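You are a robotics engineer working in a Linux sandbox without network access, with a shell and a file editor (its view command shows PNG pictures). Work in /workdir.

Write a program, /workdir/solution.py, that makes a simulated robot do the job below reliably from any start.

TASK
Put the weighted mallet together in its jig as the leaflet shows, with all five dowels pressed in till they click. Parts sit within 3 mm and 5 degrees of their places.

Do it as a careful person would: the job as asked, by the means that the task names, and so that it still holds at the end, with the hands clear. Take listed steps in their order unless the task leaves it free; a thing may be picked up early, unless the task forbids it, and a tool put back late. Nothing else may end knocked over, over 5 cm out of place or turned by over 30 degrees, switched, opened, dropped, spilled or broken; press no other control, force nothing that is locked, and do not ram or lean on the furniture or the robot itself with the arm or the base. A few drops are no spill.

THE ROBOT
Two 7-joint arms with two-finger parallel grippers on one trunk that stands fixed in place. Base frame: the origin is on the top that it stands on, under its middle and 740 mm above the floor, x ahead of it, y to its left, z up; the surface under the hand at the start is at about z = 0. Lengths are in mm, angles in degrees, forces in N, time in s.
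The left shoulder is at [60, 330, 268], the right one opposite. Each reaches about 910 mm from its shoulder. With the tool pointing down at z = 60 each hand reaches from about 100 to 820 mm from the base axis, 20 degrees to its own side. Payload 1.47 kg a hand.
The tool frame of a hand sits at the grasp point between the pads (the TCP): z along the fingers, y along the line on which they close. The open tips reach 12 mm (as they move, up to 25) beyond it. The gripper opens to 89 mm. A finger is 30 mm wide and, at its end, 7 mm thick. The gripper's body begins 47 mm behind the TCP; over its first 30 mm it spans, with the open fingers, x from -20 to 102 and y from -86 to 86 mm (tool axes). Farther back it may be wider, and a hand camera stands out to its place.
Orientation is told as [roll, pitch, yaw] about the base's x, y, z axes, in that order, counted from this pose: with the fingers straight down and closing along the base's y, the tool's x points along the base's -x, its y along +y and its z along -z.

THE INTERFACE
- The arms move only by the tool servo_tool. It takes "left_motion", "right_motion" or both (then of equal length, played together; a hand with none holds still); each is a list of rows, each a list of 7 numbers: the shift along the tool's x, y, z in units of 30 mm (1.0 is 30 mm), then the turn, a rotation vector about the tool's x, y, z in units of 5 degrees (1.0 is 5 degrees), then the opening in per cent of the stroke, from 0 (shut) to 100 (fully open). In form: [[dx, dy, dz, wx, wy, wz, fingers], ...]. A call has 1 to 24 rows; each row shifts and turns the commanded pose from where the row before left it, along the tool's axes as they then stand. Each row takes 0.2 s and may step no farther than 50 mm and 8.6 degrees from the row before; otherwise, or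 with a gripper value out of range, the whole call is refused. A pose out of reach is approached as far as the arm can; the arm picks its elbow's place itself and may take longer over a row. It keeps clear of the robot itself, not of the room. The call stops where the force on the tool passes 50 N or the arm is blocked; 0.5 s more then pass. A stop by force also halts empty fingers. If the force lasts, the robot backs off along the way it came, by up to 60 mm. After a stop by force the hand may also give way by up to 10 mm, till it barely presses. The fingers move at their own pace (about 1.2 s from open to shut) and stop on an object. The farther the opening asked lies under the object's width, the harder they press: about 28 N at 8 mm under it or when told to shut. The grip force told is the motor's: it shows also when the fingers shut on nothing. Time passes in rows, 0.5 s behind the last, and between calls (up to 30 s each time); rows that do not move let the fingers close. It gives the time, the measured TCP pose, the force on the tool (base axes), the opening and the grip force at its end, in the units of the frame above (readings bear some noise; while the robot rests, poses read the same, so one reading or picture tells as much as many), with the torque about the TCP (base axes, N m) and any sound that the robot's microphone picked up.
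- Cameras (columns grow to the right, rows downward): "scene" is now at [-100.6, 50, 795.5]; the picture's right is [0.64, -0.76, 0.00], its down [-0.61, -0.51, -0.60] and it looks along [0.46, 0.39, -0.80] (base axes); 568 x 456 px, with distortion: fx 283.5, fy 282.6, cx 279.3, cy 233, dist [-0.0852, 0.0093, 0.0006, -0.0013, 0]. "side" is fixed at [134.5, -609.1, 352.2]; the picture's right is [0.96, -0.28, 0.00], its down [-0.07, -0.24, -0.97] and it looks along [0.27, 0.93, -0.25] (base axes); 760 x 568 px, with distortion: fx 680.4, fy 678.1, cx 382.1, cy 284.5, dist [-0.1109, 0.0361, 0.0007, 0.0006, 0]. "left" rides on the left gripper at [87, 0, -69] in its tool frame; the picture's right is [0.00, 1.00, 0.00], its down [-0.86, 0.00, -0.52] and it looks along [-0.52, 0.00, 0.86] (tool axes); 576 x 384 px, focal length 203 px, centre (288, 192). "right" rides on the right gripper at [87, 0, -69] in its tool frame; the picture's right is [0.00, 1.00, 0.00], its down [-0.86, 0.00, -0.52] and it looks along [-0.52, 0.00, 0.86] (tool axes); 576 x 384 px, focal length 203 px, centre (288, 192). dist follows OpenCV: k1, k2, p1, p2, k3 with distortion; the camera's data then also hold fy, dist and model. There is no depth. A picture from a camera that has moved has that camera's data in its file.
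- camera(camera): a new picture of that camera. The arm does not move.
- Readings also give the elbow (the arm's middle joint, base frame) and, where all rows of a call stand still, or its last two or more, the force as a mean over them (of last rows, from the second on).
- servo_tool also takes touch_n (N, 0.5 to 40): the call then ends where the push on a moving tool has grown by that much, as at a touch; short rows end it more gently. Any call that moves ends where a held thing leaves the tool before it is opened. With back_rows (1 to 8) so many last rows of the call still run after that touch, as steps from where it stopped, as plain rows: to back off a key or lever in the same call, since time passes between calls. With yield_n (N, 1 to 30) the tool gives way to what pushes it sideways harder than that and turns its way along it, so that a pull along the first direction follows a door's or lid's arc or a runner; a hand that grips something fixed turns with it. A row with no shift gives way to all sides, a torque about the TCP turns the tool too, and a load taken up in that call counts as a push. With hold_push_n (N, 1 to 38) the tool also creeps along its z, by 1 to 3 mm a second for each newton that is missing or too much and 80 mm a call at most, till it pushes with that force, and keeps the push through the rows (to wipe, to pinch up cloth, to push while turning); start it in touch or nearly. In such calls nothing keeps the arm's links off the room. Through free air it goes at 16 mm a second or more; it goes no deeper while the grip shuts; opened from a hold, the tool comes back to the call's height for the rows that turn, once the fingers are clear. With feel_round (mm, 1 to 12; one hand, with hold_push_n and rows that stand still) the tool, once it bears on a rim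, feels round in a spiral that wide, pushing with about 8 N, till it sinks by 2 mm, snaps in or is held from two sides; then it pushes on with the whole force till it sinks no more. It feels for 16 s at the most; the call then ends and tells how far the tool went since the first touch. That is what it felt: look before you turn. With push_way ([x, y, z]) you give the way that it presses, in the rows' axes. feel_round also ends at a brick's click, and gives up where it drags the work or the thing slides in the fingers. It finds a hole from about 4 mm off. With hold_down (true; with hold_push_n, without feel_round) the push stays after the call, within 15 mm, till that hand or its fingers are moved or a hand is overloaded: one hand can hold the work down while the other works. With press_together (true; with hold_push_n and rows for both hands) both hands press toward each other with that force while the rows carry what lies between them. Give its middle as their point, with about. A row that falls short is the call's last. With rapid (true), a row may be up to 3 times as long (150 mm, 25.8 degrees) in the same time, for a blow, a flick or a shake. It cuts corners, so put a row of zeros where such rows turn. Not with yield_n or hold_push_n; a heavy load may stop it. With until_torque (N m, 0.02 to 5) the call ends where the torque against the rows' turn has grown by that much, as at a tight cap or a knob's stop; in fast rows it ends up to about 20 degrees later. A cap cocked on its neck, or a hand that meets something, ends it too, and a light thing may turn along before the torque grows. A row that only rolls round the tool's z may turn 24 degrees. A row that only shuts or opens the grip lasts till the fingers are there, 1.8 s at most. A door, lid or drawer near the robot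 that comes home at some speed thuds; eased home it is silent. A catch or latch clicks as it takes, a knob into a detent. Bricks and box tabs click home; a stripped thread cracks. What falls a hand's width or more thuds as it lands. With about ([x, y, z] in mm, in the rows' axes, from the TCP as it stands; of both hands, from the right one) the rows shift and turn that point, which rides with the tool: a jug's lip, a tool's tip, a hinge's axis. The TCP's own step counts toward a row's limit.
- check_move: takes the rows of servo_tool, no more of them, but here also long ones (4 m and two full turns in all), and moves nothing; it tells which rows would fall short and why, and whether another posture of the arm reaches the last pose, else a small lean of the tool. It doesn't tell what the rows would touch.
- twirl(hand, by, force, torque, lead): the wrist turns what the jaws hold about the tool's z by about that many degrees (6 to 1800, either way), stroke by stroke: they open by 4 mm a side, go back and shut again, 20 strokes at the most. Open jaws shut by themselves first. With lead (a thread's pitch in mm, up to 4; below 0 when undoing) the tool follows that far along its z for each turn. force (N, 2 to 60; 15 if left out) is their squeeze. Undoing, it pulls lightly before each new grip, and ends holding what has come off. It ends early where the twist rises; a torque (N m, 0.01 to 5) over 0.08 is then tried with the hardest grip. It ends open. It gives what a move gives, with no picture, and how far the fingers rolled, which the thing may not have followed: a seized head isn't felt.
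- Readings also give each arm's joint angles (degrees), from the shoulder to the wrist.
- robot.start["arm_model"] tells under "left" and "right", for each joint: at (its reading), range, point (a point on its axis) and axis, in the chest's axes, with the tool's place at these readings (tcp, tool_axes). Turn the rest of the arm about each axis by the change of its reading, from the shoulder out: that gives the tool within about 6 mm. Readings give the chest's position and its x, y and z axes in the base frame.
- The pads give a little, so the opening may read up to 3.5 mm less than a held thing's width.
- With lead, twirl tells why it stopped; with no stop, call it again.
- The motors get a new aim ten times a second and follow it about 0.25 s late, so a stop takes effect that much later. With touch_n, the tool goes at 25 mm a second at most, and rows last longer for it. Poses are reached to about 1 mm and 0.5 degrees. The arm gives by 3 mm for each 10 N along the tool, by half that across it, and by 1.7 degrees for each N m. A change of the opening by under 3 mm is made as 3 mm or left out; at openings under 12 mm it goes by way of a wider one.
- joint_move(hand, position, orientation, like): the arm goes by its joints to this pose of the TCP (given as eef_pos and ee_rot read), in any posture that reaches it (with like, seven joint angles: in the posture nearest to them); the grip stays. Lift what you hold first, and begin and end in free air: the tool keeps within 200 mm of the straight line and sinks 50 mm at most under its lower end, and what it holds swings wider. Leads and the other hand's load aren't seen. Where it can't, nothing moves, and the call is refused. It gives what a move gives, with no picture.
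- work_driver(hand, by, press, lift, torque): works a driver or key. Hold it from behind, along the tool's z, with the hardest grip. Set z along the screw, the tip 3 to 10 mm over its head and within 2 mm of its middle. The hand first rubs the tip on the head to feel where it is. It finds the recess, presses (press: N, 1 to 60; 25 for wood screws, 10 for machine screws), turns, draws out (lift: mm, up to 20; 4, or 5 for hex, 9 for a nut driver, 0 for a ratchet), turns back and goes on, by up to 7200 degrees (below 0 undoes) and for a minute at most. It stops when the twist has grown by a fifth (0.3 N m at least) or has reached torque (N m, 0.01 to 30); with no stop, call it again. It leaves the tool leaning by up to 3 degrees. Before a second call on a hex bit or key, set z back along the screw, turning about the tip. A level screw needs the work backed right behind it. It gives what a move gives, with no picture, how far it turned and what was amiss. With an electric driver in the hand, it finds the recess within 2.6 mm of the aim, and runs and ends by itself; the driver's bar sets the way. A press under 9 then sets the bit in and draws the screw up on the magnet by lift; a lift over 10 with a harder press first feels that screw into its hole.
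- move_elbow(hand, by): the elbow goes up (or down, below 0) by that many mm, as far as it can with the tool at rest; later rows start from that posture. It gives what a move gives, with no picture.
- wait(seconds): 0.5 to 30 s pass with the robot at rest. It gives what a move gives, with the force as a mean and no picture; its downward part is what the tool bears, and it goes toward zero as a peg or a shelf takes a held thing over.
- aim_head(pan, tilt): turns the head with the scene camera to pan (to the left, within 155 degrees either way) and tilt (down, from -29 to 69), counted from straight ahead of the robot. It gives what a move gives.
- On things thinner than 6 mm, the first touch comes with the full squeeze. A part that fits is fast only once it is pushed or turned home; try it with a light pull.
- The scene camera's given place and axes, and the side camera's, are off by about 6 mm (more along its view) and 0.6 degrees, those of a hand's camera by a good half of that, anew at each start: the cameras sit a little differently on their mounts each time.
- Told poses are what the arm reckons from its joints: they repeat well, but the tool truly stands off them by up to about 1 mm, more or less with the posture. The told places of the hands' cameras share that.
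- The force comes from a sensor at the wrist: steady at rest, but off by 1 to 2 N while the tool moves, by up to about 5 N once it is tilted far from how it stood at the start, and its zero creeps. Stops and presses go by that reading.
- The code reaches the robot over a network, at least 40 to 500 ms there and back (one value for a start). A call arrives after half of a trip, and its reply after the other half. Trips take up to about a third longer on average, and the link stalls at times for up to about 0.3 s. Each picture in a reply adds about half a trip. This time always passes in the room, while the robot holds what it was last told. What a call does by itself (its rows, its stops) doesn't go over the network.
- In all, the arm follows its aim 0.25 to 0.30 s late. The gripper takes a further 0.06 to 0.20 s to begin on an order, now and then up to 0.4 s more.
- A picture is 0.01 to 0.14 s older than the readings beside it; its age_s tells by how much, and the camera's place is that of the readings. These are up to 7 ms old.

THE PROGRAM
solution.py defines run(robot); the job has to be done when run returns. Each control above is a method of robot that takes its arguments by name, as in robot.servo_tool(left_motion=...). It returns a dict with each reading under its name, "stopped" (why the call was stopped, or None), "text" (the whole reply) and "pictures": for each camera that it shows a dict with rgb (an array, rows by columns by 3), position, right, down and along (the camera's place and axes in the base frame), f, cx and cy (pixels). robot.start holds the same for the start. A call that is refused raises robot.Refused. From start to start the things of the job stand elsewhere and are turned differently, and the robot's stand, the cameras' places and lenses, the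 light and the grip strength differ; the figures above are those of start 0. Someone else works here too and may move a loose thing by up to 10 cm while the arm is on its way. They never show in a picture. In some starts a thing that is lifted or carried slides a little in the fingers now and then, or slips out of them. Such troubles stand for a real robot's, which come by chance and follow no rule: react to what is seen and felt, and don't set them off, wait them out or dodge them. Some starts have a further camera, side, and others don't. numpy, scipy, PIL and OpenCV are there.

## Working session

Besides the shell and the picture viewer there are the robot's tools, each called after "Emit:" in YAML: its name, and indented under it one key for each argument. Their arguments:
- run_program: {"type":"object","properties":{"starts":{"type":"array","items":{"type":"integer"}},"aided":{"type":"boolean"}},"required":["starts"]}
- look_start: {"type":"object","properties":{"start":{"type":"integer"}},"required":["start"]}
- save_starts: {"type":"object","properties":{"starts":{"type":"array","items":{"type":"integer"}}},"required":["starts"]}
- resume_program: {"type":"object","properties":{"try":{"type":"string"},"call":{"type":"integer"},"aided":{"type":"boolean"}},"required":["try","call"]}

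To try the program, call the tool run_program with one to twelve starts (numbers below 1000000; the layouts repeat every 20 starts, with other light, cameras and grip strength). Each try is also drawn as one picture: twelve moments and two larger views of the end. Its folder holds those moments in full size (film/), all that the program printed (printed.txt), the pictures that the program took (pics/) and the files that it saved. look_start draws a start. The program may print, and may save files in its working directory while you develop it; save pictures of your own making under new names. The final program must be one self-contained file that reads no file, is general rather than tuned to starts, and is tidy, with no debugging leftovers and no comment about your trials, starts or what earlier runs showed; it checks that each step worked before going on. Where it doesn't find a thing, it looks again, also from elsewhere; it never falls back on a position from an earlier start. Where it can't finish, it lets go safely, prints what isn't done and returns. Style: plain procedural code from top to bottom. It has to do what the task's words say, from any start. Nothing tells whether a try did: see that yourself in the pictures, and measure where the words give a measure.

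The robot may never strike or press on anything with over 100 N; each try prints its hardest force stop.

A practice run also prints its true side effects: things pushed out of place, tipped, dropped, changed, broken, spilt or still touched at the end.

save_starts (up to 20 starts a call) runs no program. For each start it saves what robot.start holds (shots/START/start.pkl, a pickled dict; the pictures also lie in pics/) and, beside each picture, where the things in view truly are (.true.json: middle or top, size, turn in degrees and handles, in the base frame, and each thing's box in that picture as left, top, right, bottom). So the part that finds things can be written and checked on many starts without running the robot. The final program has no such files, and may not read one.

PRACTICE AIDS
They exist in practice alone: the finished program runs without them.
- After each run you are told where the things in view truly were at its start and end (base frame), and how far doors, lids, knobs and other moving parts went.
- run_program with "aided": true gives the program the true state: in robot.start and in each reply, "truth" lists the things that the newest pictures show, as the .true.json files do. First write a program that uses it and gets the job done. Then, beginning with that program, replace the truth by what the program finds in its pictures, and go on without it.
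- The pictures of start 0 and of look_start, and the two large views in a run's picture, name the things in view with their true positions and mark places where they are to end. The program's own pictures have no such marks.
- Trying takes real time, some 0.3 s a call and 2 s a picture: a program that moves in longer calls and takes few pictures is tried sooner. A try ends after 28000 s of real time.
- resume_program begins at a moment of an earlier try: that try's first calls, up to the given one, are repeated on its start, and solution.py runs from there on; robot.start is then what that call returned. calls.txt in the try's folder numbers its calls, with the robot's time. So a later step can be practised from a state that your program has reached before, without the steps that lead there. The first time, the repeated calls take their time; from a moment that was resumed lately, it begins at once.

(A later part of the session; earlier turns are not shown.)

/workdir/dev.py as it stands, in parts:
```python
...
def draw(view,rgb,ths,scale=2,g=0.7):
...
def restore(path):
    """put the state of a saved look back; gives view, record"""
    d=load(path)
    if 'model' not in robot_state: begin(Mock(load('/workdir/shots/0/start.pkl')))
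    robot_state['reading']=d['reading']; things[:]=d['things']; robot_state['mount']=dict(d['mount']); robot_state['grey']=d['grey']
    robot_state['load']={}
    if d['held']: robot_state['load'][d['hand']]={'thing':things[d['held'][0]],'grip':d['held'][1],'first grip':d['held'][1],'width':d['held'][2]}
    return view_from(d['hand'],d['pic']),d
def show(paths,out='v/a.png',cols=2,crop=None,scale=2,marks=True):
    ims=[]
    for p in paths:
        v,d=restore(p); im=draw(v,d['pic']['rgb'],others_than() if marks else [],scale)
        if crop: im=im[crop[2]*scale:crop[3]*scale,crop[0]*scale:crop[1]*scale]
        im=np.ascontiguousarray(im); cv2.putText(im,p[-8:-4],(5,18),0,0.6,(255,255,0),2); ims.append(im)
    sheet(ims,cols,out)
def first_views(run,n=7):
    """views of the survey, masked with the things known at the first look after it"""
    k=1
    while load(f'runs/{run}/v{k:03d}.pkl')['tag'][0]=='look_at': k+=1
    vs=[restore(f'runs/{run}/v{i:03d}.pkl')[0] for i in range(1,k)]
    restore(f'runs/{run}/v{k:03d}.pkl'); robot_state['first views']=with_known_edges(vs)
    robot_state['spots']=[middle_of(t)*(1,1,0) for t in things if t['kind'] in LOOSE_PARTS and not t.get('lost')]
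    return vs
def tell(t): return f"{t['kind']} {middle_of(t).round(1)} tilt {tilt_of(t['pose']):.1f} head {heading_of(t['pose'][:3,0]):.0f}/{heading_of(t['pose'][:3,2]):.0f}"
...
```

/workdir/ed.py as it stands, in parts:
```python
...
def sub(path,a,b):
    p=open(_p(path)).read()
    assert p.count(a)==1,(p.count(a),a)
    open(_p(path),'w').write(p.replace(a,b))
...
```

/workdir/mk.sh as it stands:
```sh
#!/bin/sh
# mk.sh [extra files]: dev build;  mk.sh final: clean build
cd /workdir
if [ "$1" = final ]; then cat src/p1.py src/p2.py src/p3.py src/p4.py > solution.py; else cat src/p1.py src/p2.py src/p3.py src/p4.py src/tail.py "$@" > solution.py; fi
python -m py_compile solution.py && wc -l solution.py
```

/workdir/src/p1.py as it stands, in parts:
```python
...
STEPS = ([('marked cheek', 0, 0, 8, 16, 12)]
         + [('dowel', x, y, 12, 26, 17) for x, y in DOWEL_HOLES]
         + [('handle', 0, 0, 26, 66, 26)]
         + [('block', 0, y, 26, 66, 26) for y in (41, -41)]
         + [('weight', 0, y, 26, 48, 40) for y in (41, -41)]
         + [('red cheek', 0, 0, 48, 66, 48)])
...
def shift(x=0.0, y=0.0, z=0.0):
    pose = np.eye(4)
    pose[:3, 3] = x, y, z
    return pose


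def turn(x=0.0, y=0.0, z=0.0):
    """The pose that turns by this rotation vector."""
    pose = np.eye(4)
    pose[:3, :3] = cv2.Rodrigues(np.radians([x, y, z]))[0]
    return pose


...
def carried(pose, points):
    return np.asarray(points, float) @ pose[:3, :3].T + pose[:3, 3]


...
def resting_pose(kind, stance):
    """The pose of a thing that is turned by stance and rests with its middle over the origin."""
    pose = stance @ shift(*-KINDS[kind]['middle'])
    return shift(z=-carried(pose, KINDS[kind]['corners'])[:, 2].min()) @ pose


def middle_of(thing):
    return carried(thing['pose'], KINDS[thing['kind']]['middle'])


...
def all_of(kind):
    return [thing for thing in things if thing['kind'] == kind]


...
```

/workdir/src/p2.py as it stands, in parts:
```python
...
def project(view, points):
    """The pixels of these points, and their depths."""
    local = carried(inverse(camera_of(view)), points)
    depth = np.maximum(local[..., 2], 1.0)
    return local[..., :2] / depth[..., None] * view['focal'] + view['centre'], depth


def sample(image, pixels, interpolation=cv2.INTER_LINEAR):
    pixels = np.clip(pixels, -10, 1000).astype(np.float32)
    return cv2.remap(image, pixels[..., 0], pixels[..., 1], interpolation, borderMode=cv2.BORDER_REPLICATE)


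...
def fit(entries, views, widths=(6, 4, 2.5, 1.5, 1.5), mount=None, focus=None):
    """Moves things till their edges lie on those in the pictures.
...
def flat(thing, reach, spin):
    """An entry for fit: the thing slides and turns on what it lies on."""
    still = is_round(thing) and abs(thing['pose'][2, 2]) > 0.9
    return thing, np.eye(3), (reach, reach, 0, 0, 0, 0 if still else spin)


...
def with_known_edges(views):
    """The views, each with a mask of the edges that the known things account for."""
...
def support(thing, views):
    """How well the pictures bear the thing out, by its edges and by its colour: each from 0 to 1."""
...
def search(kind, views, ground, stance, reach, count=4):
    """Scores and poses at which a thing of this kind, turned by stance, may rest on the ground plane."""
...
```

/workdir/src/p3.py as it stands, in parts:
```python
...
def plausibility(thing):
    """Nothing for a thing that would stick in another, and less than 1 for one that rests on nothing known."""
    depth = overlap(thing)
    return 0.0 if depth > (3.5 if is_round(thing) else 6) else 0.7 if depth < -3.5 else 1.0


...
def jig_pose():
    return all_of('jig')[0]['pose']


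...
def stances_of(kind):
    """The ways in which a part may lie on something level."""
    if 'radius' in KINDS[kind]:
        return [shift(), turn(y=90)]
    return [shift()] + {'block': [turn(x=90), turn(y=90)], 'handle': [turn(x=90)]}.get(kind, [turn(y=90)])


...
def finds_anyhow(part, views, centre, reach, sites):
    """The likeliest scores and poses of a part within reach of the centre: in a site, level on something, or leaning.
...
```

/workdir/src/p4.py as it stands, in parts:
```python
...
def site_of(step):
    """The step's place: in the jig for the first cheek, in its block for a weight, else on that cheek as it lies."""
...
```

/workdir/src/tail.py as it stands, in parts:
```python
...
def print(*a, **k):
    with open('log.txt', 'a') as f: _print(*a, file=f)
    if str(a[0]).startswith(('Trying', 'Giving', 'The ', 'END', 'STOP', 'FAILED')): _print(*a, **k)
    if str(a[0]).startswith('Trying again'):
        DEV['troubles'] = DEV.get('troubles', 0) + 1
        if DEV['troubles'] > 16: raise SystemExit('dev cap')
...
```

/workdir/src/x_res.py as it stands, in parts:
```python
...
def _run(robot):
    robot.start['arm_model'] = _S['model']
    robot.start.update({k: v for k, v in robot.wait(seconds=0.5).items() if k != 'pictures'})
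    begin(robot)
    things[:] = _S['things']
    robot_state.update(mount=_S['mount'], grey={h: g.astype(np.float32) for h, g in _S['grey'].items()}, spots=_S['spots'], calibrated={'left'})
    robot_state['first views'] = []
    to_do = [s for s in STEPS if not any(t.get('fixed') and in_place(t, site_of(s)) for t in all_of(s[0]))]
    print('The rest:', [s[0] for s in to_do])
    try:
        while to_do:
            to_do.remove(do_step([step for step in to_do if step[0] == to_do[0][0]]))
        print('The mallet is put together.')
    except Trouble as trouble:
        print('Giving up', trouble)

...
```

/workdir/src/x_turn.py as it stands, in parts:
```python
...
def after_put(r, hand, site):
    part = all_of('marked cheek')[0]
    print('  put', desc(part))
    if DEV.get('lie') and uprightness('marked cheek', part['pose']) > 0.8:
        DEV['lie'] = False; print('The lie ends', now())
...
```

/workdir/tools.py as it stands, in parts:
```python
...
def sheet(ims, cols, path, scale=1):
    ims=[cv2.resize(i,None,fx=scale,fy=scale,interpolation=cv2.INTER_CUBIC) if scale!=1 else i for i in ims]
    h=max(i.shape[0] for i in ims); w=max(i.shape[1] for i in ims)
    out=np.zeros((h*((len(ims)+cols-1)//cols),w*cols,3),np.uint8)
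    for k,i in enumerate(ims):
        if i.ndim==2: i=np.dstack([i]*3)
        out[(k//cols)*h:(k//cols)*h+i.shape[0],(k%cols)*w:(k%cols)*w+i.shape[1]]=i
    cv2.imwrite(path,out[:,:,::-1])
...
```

View /workdir/runs/047_start4009/film.png

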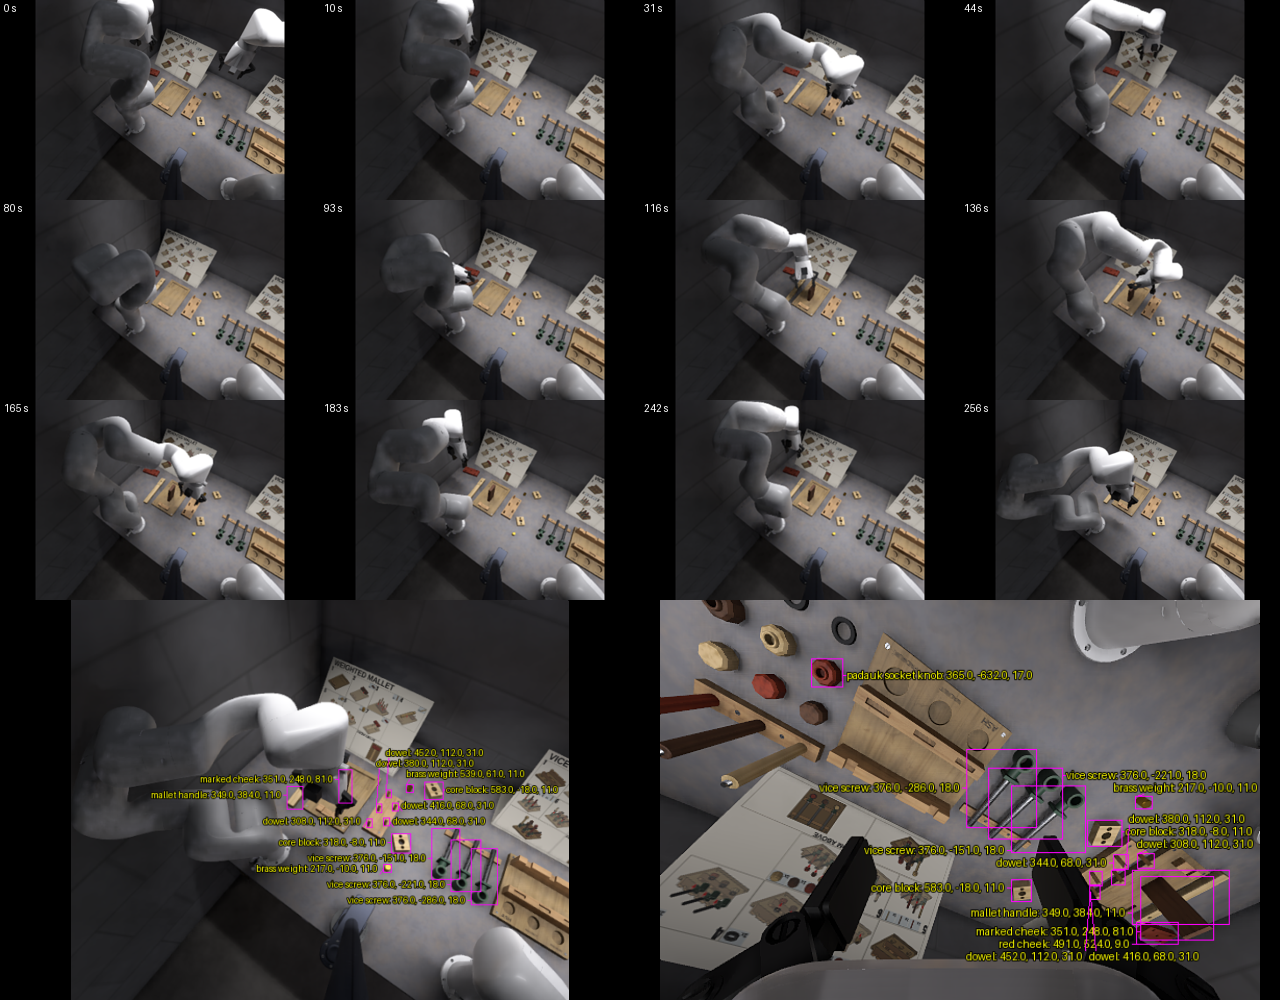

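```bash
cd /workdir && cat dev.py && cat ed.py && grep -n "look " runs/047_start4009/log.txt | tail -22
```

```text
"""offline harness: exec the sources"""
import pickle, json, time, sys
src=''.join(open(f'/workdir/src/{p}.py').read() for p in ('p1','p2','p3','p4') if __import__('os').path.exists(f'/workdir/src/{p}.py'))
exec(compile(src,'sol','exec'))
from tools import load, sheet, gam
from lay import L
class Mock:
    class Refused(Exception): pass
    def __init__(s,start): s.start=start
def true_jig(s):
    d=[i[1] for i in L[s%20] if i[0]=='dowel']
    kx=380 if min(abs(np.array([p[0] for p in d])[:,None]-np.array([308,344,380,416,452])).min(1))<2 else 330
    p=d[0];i=round((p[0]-kx+72)/36);ky=p[1]-(22 if i%2==0 else -22)
    return np.array([kx+85,ky+160.])
def draw(view,rgb,ths,scale=2,g=0.7):
    im=cv2.resize(gam(np.asarray(rgb),g),None,fx=scale,fy=scale,interpolation=cv2.INTER_CUBIC)
    for t in ths:
        if 'edges' in KINDS[t['kind']]:
            pts,_=edges_facing(t['kind'],t['pose'],camera_of(view)[:3,3])
            if not len(pts): continue
            pts=pts[in_sight(view,pts,blockers_of(t))]
        elif t['kind'] in('leaflet','wall'):
            b=KINDS[t['kind']]['boxes'][0]
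            pts=carried(t['pose'],[(0,y,0) for y in range(-210,211,10)]+[(0,y,z) for y in (-210,210) for z in range(0,330,10)] if t['kind']=='leaflet' else [(x,0,0) for x in range(-400,400,10)])
        else: continue
        px,d=project(view,pts)
        for p in px[d>30]: cv2.circle(im,tuple(int(v) for v in np.clip(np.round(((p+0.5)*scale-0.5)*16),-1e6,1e6)),16,(0,0,255) if t['kind']!='dowel' else (255,0,255),-1,cv2.LINE_AA,4)
    return im
def restore(path):
    """put the state of a saved look back; gives view, record"""
    d=load(path)
    if 'model' not in robot_state: begin(Mock(load('/workdir/shots/0/start.pkl')))
    robot_state['reading']=d['reading']; things[:]=d['things']; robot_state['mount']=dict(d['mount']); robot_state['grey']=d['grey']
    robot_state['load']={}
    if d['held']: robot_state['load'][d['hand']]={'thing':things[d['held'][0]],'grip':d['held'][1],'first grip':d['held'][1],'width':d['held'][2]}
    return view_from(d['hand'],d['pic']),d
def show(paths,out='v/a.png',cols=2,crop=None,scale=2,marks=True):
    ims=[]
    for p in paths:
        v,d=restore(p); im=draw(v,d['pic']['rgb'],others_than() if marks else [],scale)
        if crop: im=im[crop[2]*scale:crop[3]*scale,crop[0]*scale:crop[1]*scale]
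        im=np.ascontiguousarray(im); cv2.putText(im,p[-8:-4],(5,18),0,0.6,(255,255,0),2); ims.append(im)
    sheet(ims,cols,out)
def first_views(run,n=7):
    """views of the survey, masked with the things known at the first look after it"""
    k=1
    while load(f'runs/{run}/v{k:03d}.pkl')['tag'][0]=='look_at': k+=1
    vs=[restore(f'runs/{run}/v{i:03d}.pkl')[0] for i in range(1,k)]
    restore(f'runs/{run}/v{k:03d}.pkl'); robot_state['first views']=with_known_edges(vs)
    robot_state['spots']=[middle_of(t)*(1,1,0) for t in things if t['kind'] in LOOSE_PARTS and not t.get('lost')]
    return vs
def tell(t): return f"{t['kind']} {middle_of(t).round(1)} tilt {tilt_of(t['pose']):.1f} head {heading_of(t['pose'][:3,0]):.0f}/{heading_of(t['pose'][:3,2]):.0f}"
def tell_plan(p):
    if not p: return None
    s=f"{p['hand']} wrist {p['wrist']} at {p['tool'][:3,3].round()} head {heading_of(p['tool'][:3,0]):.0f} tilt {angle_between(p['tool'][:3,2],(0,0,-1)):.0f}"
    return s+(f" DRAG {(carried(p['motion'],p['tool'][:3,3])-p['tool'][:3,3]).round()} twist {heading_of(p['motion'][:3,0]):.0f}" if 'motion' in p else f" w {p['width']}+{p['spare']} to {'final' if p['site']['final'] else p['site']['frame'][:3,3].round()} release {p['site']['release']} stance {tilt_of(p['site']['resting']):.0f}")
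import re
def _p(path): return '/workdir/src/'+(path if path.endswith('.py') else path+'.py')
def sub(path,a,b):
    p=open(_p(path)).read()
    assert p.count(a)==1,(p.count(a),a)
    open(_p(path),'w').write(p.replace(a,b))
def redef(path,name,text):
    p=open(_p(path)).read()
    m=re.compile(r'^def '+name+r'\(.*?\n(?=^\S|\Z)',re.S|re.M).search(p); assert m,name
    p=p[:m.start()]+(text.strip('\n')+'\n\n\n' if text.strip() else '')+p[m.end():]
    open(_p(path),'w').write(p.rstrip('\n')+'\n')
13:    look 6 look_at [41s]
15:    look 7 look_at [48s]
16:    look 8 look_at [52s]
38:    look 9 line_up_over [81s]
44:    look 10 line_up_over [120s]
50:    look 11 look_at [141s]
51:    look 12 look_at [145s]
52:    look 13 look_at [148s]
55:    look 14 look_at [169s]
56:    look 15 look_at [172s]
57:    look 16 look_at [175s]
58:    look 17 look_at [182s]
59:    look 18 look_at [186s]
60:    look 19 look_at [190s]
61:    look 20 look_at [195s]
64:    look 21 look_at [231s]
65:    look 22 look_at [233s]
66:    look 23 look_at [236s]
67:    look 24 look_at [243s]
68:    look 25 look_at [247s]
69:    look 26 look_at [252s]
70:    look 27 look_at [256s]
```

```bash
cd /workdir && cat > t_end.py <<'EOF'
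from ed import *
import sys
if len(sys.argv)>1: sub('p3',"{'block': [turn(x=90), turn(y=90)], 'handle': [turn(x=90)]}.get(kind, [turn(y=90)])","([turn(x=90)] if kind == 'handle' else [turn(y=90), turn(x=90)])")
exec(open('dev.py').read())
run='047_start4009'
first_views(run)
vs=[restore(f'runs/{run}/v{i:03d}.pkl')[0] for i in range(11,21)]
part=all_of('marked cheek')[0]; print(tell(part),part.get('lost'))
for views,centre,reach in ((vs[:3],middle_of(part)*(1,1,0),150),(vs,carried(jig_pose(),(-90,-30,0)),430)):
    t=time.time()
    for s,p in finds_anyhow(part,views,centre,reach,[site_of(STEPS[0])]): print(round(s,2),tell(dict(kind=part['kind'],pose=p)))
    print(time.time()-t)
show([f'runs/{run}/v{i:03d}.pkl' for i in (11,12,13,10)],scale=1,marks=False)
EOF
python t_end.py 1
```

```text
marked cheek [355.4 251.4 147.7] tilt 89.7 head -179/-89 True
0.23 marked cheek [351.4 247.4  81. ] tilt 90.0 head 1/-89
0.09 marked cheek [310.9 350.6  29. ] tilt 90.0 head 93/93
14.527062892913818
0.24 marked cheek [351.4 247.3  81. ] tilt 90.0 head 1/-89
0.07 marked cheek [ 407.  -265.8   29. ] tilt 90.0 head 91/91
37.990453004837036
```

View /workdir/v/a.png

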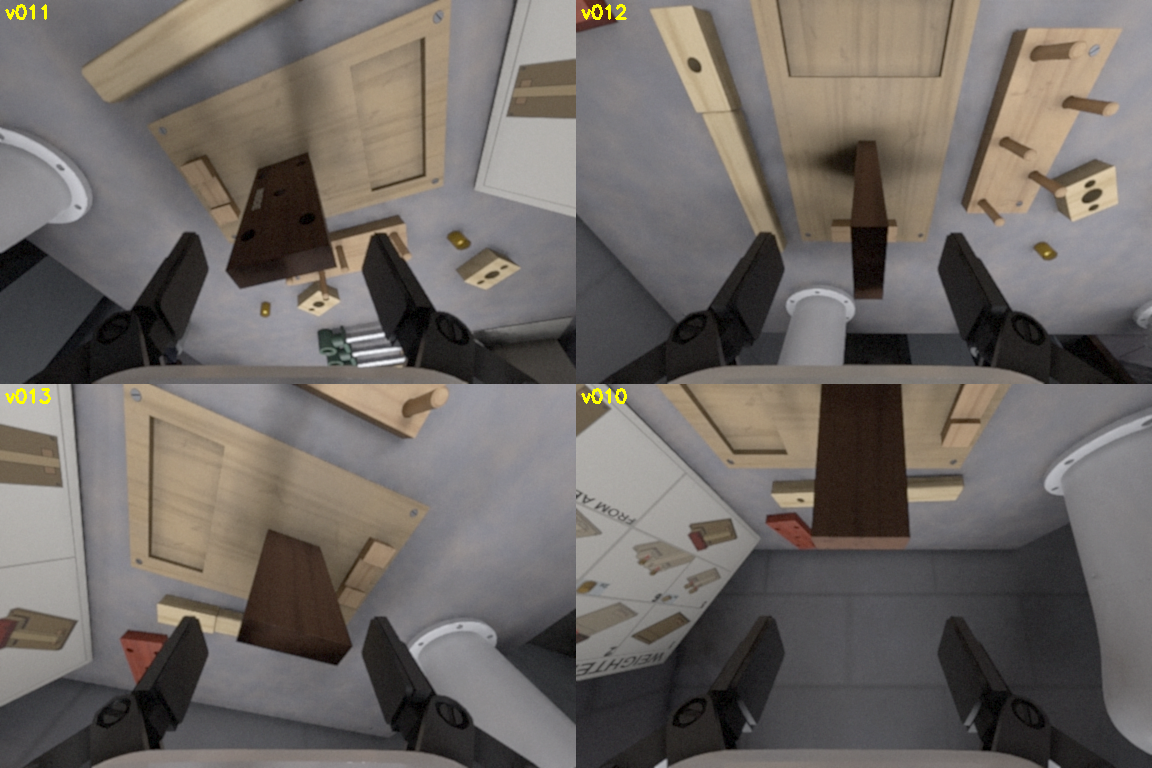

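```bash
cd /workdir && cat > t_end2.py <<'EOF'
exec(open('dev.py').read())
run='047_start4009'
first_views(run)
rs=[restore(f'runs/{run}/v{i:03d}.pkl') for i in range(11,21)]; vs=[r[0] for r in rs]
part=all_of('marked cheek')[0]
print([i for i in rs[0][1]['truth'] if i['name']=='marked cheek'])
mk=with_known_edges(vs[:3])
g=search('marked cheek',mk,shift(355,251,16),turn(x=90),150,6)
for s,p in g: print(round(s,2),tell(dict(kind='marked cheek',pose=p)))
for spin in (0,3,7):
  for flip in (0,180):
    t=dict(kind='marked cheek',pose=shift(351,248,16)@turn(z=spin+flip)@resting_pose('marked cheek',turn(x=90)))
    fit([flat(t,5,5)],mk)
    print(spin,flip,tell(t),np.round(support(t,mk),2),[np.round(support(t,[v]),2) for v in mk], plausibility(t))
sheet([draw(r[0],r[1]['pic']['rgb'],[t],1) for r in rs[:3]],2,'v/a.png')
for v in vs[:3]:
    px=project(v,carried(t['pose'],[(0,60,9),(0,30,9),(0,0,9),(0,-60,9)]))[0]
    print(sample(v['hues'],px[None])[0].round(2).tolist())
EOF
python t_end2.py
```

```text
[{'name': 'marked cheek', 'centre': [351.0, 248.0, 81.0], 'size': [130.0, 58.0, 18.0], 'yaw': 97.0, 'tilt': 90, 'foot_top_z': [16.0, 146.0]}]
0.31 marked cheek [350.5 246.5  81. ] tilt 90.0 head 0/-90
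0.16 marked cheek [362.5 176.   81. ] tilt 90.0 head 0/-90
0.16 marked cheek [379.  249.5  81. ] tilt 90.0 head 7/-83
0.15 marked cheek [364. 323.  81.] tilt 90.0 head 0/-90
0 0 marked cheek [351.4 247.4  81. ] tilt 90.0 head 1/-89 [0.54 0.21] [array([0.61, 0.38]), array([0.66, 0.1 ]), array([0.45, 0.21])] 1.0
0 180 marked cheek [351.4 247.3  81. ] tilt 90.0 head -179/91 [0.61 0.21] [array([0.49, 0.32]), array([0.66, 0.11]), array([0.69, 0.22])] 1.0
3 0 marked cheek [351.4 247.4  81. ] tilt 90.0 head 1/-89 [0.54 0.21] [array([0.6 , 0.38]), array([0.66, 0.1 ]), array([0.45, 0.21])] 1.0
3 180 marked cheek [351.4 247.3  81. ] tilt 90.0 head -179/91 [0.61 0.21] [array([0.49, 0.32]), array([0.66, 0.11]), array([0.69, 0.22])] 1.0
7 0 marked cheek [351.4 247.4  81. ] tilt 90.0 head 1/-89 [0.54 0.21] [array([0.6 , 0.38]), array([0.66, 0.1 ]), array([0.45, 0.21])] 1.0
7 180 marked cheek [351.4 247.3  81. ] tilt 90.0 head -179/91 [0.61 0.21] [array([0.49, 0.32]), array([0.66, 0.11]), array([0.69, 0.22])] 1.0
[[0.3100000023841858, 0.17000000178813934, 2.799999952316284], [0.38999998569488525, 0.3199999928474426, 2.700000047683716], [0.41999998688697815, 0.28999999165534973, 2.7899999618530273], [0.33000001311302185, 0.3700000047683716, 2.890000104904175]]
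[[0.36000001430511475, 0.07000000029802322, 2.490000009536743], [0.3499999940395355, 0.3799999952316284, 3.240000009536743], [0.4099999964237213, 0.36000001430511475, 3.240000009536743], [0.38999998569488525, 0.3700000047683716, 3.319999933242798]]
[[0.36000001430511475, 0.2199999988079071, 3.2899999618530273], [0.3499999940395355, 0.3199999928474426, 3.3399999141693115], [0.36000001430511475, 0.30000001192092896, 3.440000057220459], [0.3499999940395355, 0.27000001072883606, 3.390000104904175]]
```

```bash
cd /workdir && grep -n -A5 "^def stances_of" src/p3.py && python mkres.py 047_start4009 11 && sed -i "s/        while to_do:/        while to_do[0][0] == 'marked cheek':/" src/x_res.py && ./mk.sh src/x_res.py
```

```text
233:def stances_of(kind):
234-    """The ways in which a part may lie on something level."""
235-    if 'radius' in KINDS[kind]:
236-        return [shift(), turn(y=90)]
237-    return [shift()] + ([turn(x=90)] if kind == 'handle' else [turn(y=90), turn(x=90)])
238-
resume at call 61
1949 solution.py
```

Emit:
resume_program:
  try: "047_start4009"
  call: 61

```text
start 4009: the program ran to its end; ended at 361 s after 96 calls; force stops 0; side effects: none; picture: runs/048_start4009/film.png
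truly, at the start (base frame, mm): marked cheek middle [231.0, 488.0, 9.0], turned 155.0 degrees; mallet handle middle [349.0, 384.0, 11.0], turned -87.0 degrees; red cheek middle [491.0, 524.0, 9.0], turned -80.0 degrees; core block middle [318.0, -8.0, 11.0], turned 126.0 degrees; brass weight middle [217.0, -10.0, 11.0], turned -167.0 degrees; core block middle [583.0, -18.0, 11.0], turned -45.0 degrees; brass weight middle [539.0, 61.0, 11.0], turned 36.0 degrees; dowel middle [308.0, 112.0, 31.0], turned -90.0 degrees; dowel middle [344.0, 68.0, 31.0], turned -90.0 degrees; dowel middle [380.0, 112.0, 31.0], turned -90.0 degrees; dowel middle [416.0, 68.0, 31.0], turned -90.0 degrees; dowel middle [452.0, 112.0, 31.0], turned -90.0 degrees; leaflet middle [666.0, 341.0, 133.0], turned -94.0 degrees; vice screw middle [376.0, -151.0, 18.0], turned -89.0 degrees; vice screw middle [376.0, -221.0, 18.0], turned -91.0 degrees
truly, at the end (base frame, mm): marked cheek middle [465.0, 250.0, 17.0], turned -90.0 degrees; mallet handle middle [349.0, 384.0, 11.0], turned -87.0 degrees; red cheek middle [491.0, 524.0, 9.0], turned -80.0 degrees; core block middle [318.0, -8.0, 11.0], turned 126.0 degrees; brass weight middle [217.0, -10.0, 11.0], turned -167.0 degrees; core block middle [583.0, -18.0, 11.0], turned -45.0 degrees; brass weight middle [539.0, 61.0, 11.0], turned 36.0 degrees; dowel middle [308.0, 112.0, 31.0], turned -90.0 degrees; dowel middle [344.0, 68.0, 31.0], turned -90.0 degrees; dowel middle [380.0, 112.0, 31.0], turned -90.0 degrees; dowel middle [416.0, 68.0, 31.0], turned -90.0 degrees; dowel middle [452.0, 112.0, 31.0], turned -90.0 degrees; leaflet middle [666.0, 341.0, 133.0], turned -94.0 degrees; vice screw middle [376.0, -286.0, 18.0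], turned -88.0 degrees; vice screw middle [376.0, -221.0, 18.0], turned -91.0 degrees; padauk socket knob middle [365.0, -632.0, 17.0], turned -68.0 degrees
The rest: ['marked cheek', 'dowel', 'dowel', 'dowel', 'dowel', 'dowel', 'handle', 'block', 'block', 'weight', 'weight', 'red cheek']
The mallet is put together.
END [361s] real 221 looks 21
```

```bash
cd /workdir && grep -v "  jm \|    look" runs/048_start4009/log.txt | cut -c1-170; ./mk.sh final && cp solution.py bak/final_l.py && cp -r src bak/src_l
```

```text
The rest: ['marked cheek', 'dowel', 'dowel', 'dowel', 'dowel', 'dowel', 'handle', 'block', 'block', 'weight', 'weight', 'red cheek']
STEP ('marked cheek', 0, 0) [142s] real 35
  seek marked cheek [355.4, 251.4, 147.7] yaw -179.4 tilt 89.7 [142s]
  anyhow 150 0.24 (3 views) marked cheek [351.5, 247.4, 81.0] yaw 0.6 tilt 90.0
  anyhow 150 0.10 (3 views) marked cheek [310.4, 350.6, 29.0] yaw 93.1 tilt 90.0
  anyhow 24 0.36 (3 views) marked cheek [351.3, 247.7, 81.0] yaw 0.3 tilt 90.0
  anyhow 24 0.10 (3 views) marked cheek [388.9, 249.3, 45.0] yaw -0.8 tilt 90.0
  anyhow 430 0.28 (13 views) marked cheek [351.4, 247.3, 81.0] yaw 0.8 tilt 90.0
  anyhow 430 0.07 (13 views) marked cheek [407.7, -265.3, 29.0] yaw 90.8 tilt 90.0
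  anyhow 24 0.35 (3 views) marked cheek [351.3, 247.3, 81.0] yaw 0.4 tilt 90.0
  anyhow 24 0.14 (3 views) marked cheek [370.8, 227.2, 81.0] yaw 89.2 tilt 90.0
  seek found marked cheek [351.3, 247.7, 81.0] yaw 0.3 tilt 90.0
  planning took 8
  confirm True [0.53, 0.53] marked cheek [351.4, 246.3, 81.0] yaw 0.4 tilt 90.0
  planning took 6
  pick left spare [355.0, 196.0, 16.0] head 90 tilt 45 w 58.0+12 tcp [-0.0, -62.6, 18.6]
  confirm True [0.78, 0.78, 0.0] marked cheek [354.5, 197.9, 25.0] yaw -179.7 tilt 0.0
  pick left final head -90 tilt 0 w 58.0+12 tcp [0.0, 0.0, 27.1]
  grip 0.72 d [-0.5, 0.1, 1.2] rot [-0.1, 0.3, 0.1] reg [-0.1, 0.2, -0.1] marked cheek [465.1, 250.3, 89.6] yaw 0.0 tilt 0.4
  grip 0.64 d [0.0, -0.1, -0.1] rot [0.1, -0.1, 0.0] reg [-0.3, 0.5, -0.2] marked cheek [464.6, 250.0, 32.3] yaw 0.2 tilt 0.2
  lowered True height 3.9 (release 4, entry 8)
  inspect -0.0 [0.71, 0.71, 0.38] off [0.1, 0.0, -0.0] marked cheek [465.0, 250.2, 17.0] yaw 0.1 tilt 0.2
The mallet is put together.
END [361s] real 221 looks 21
1818 solution.py
```

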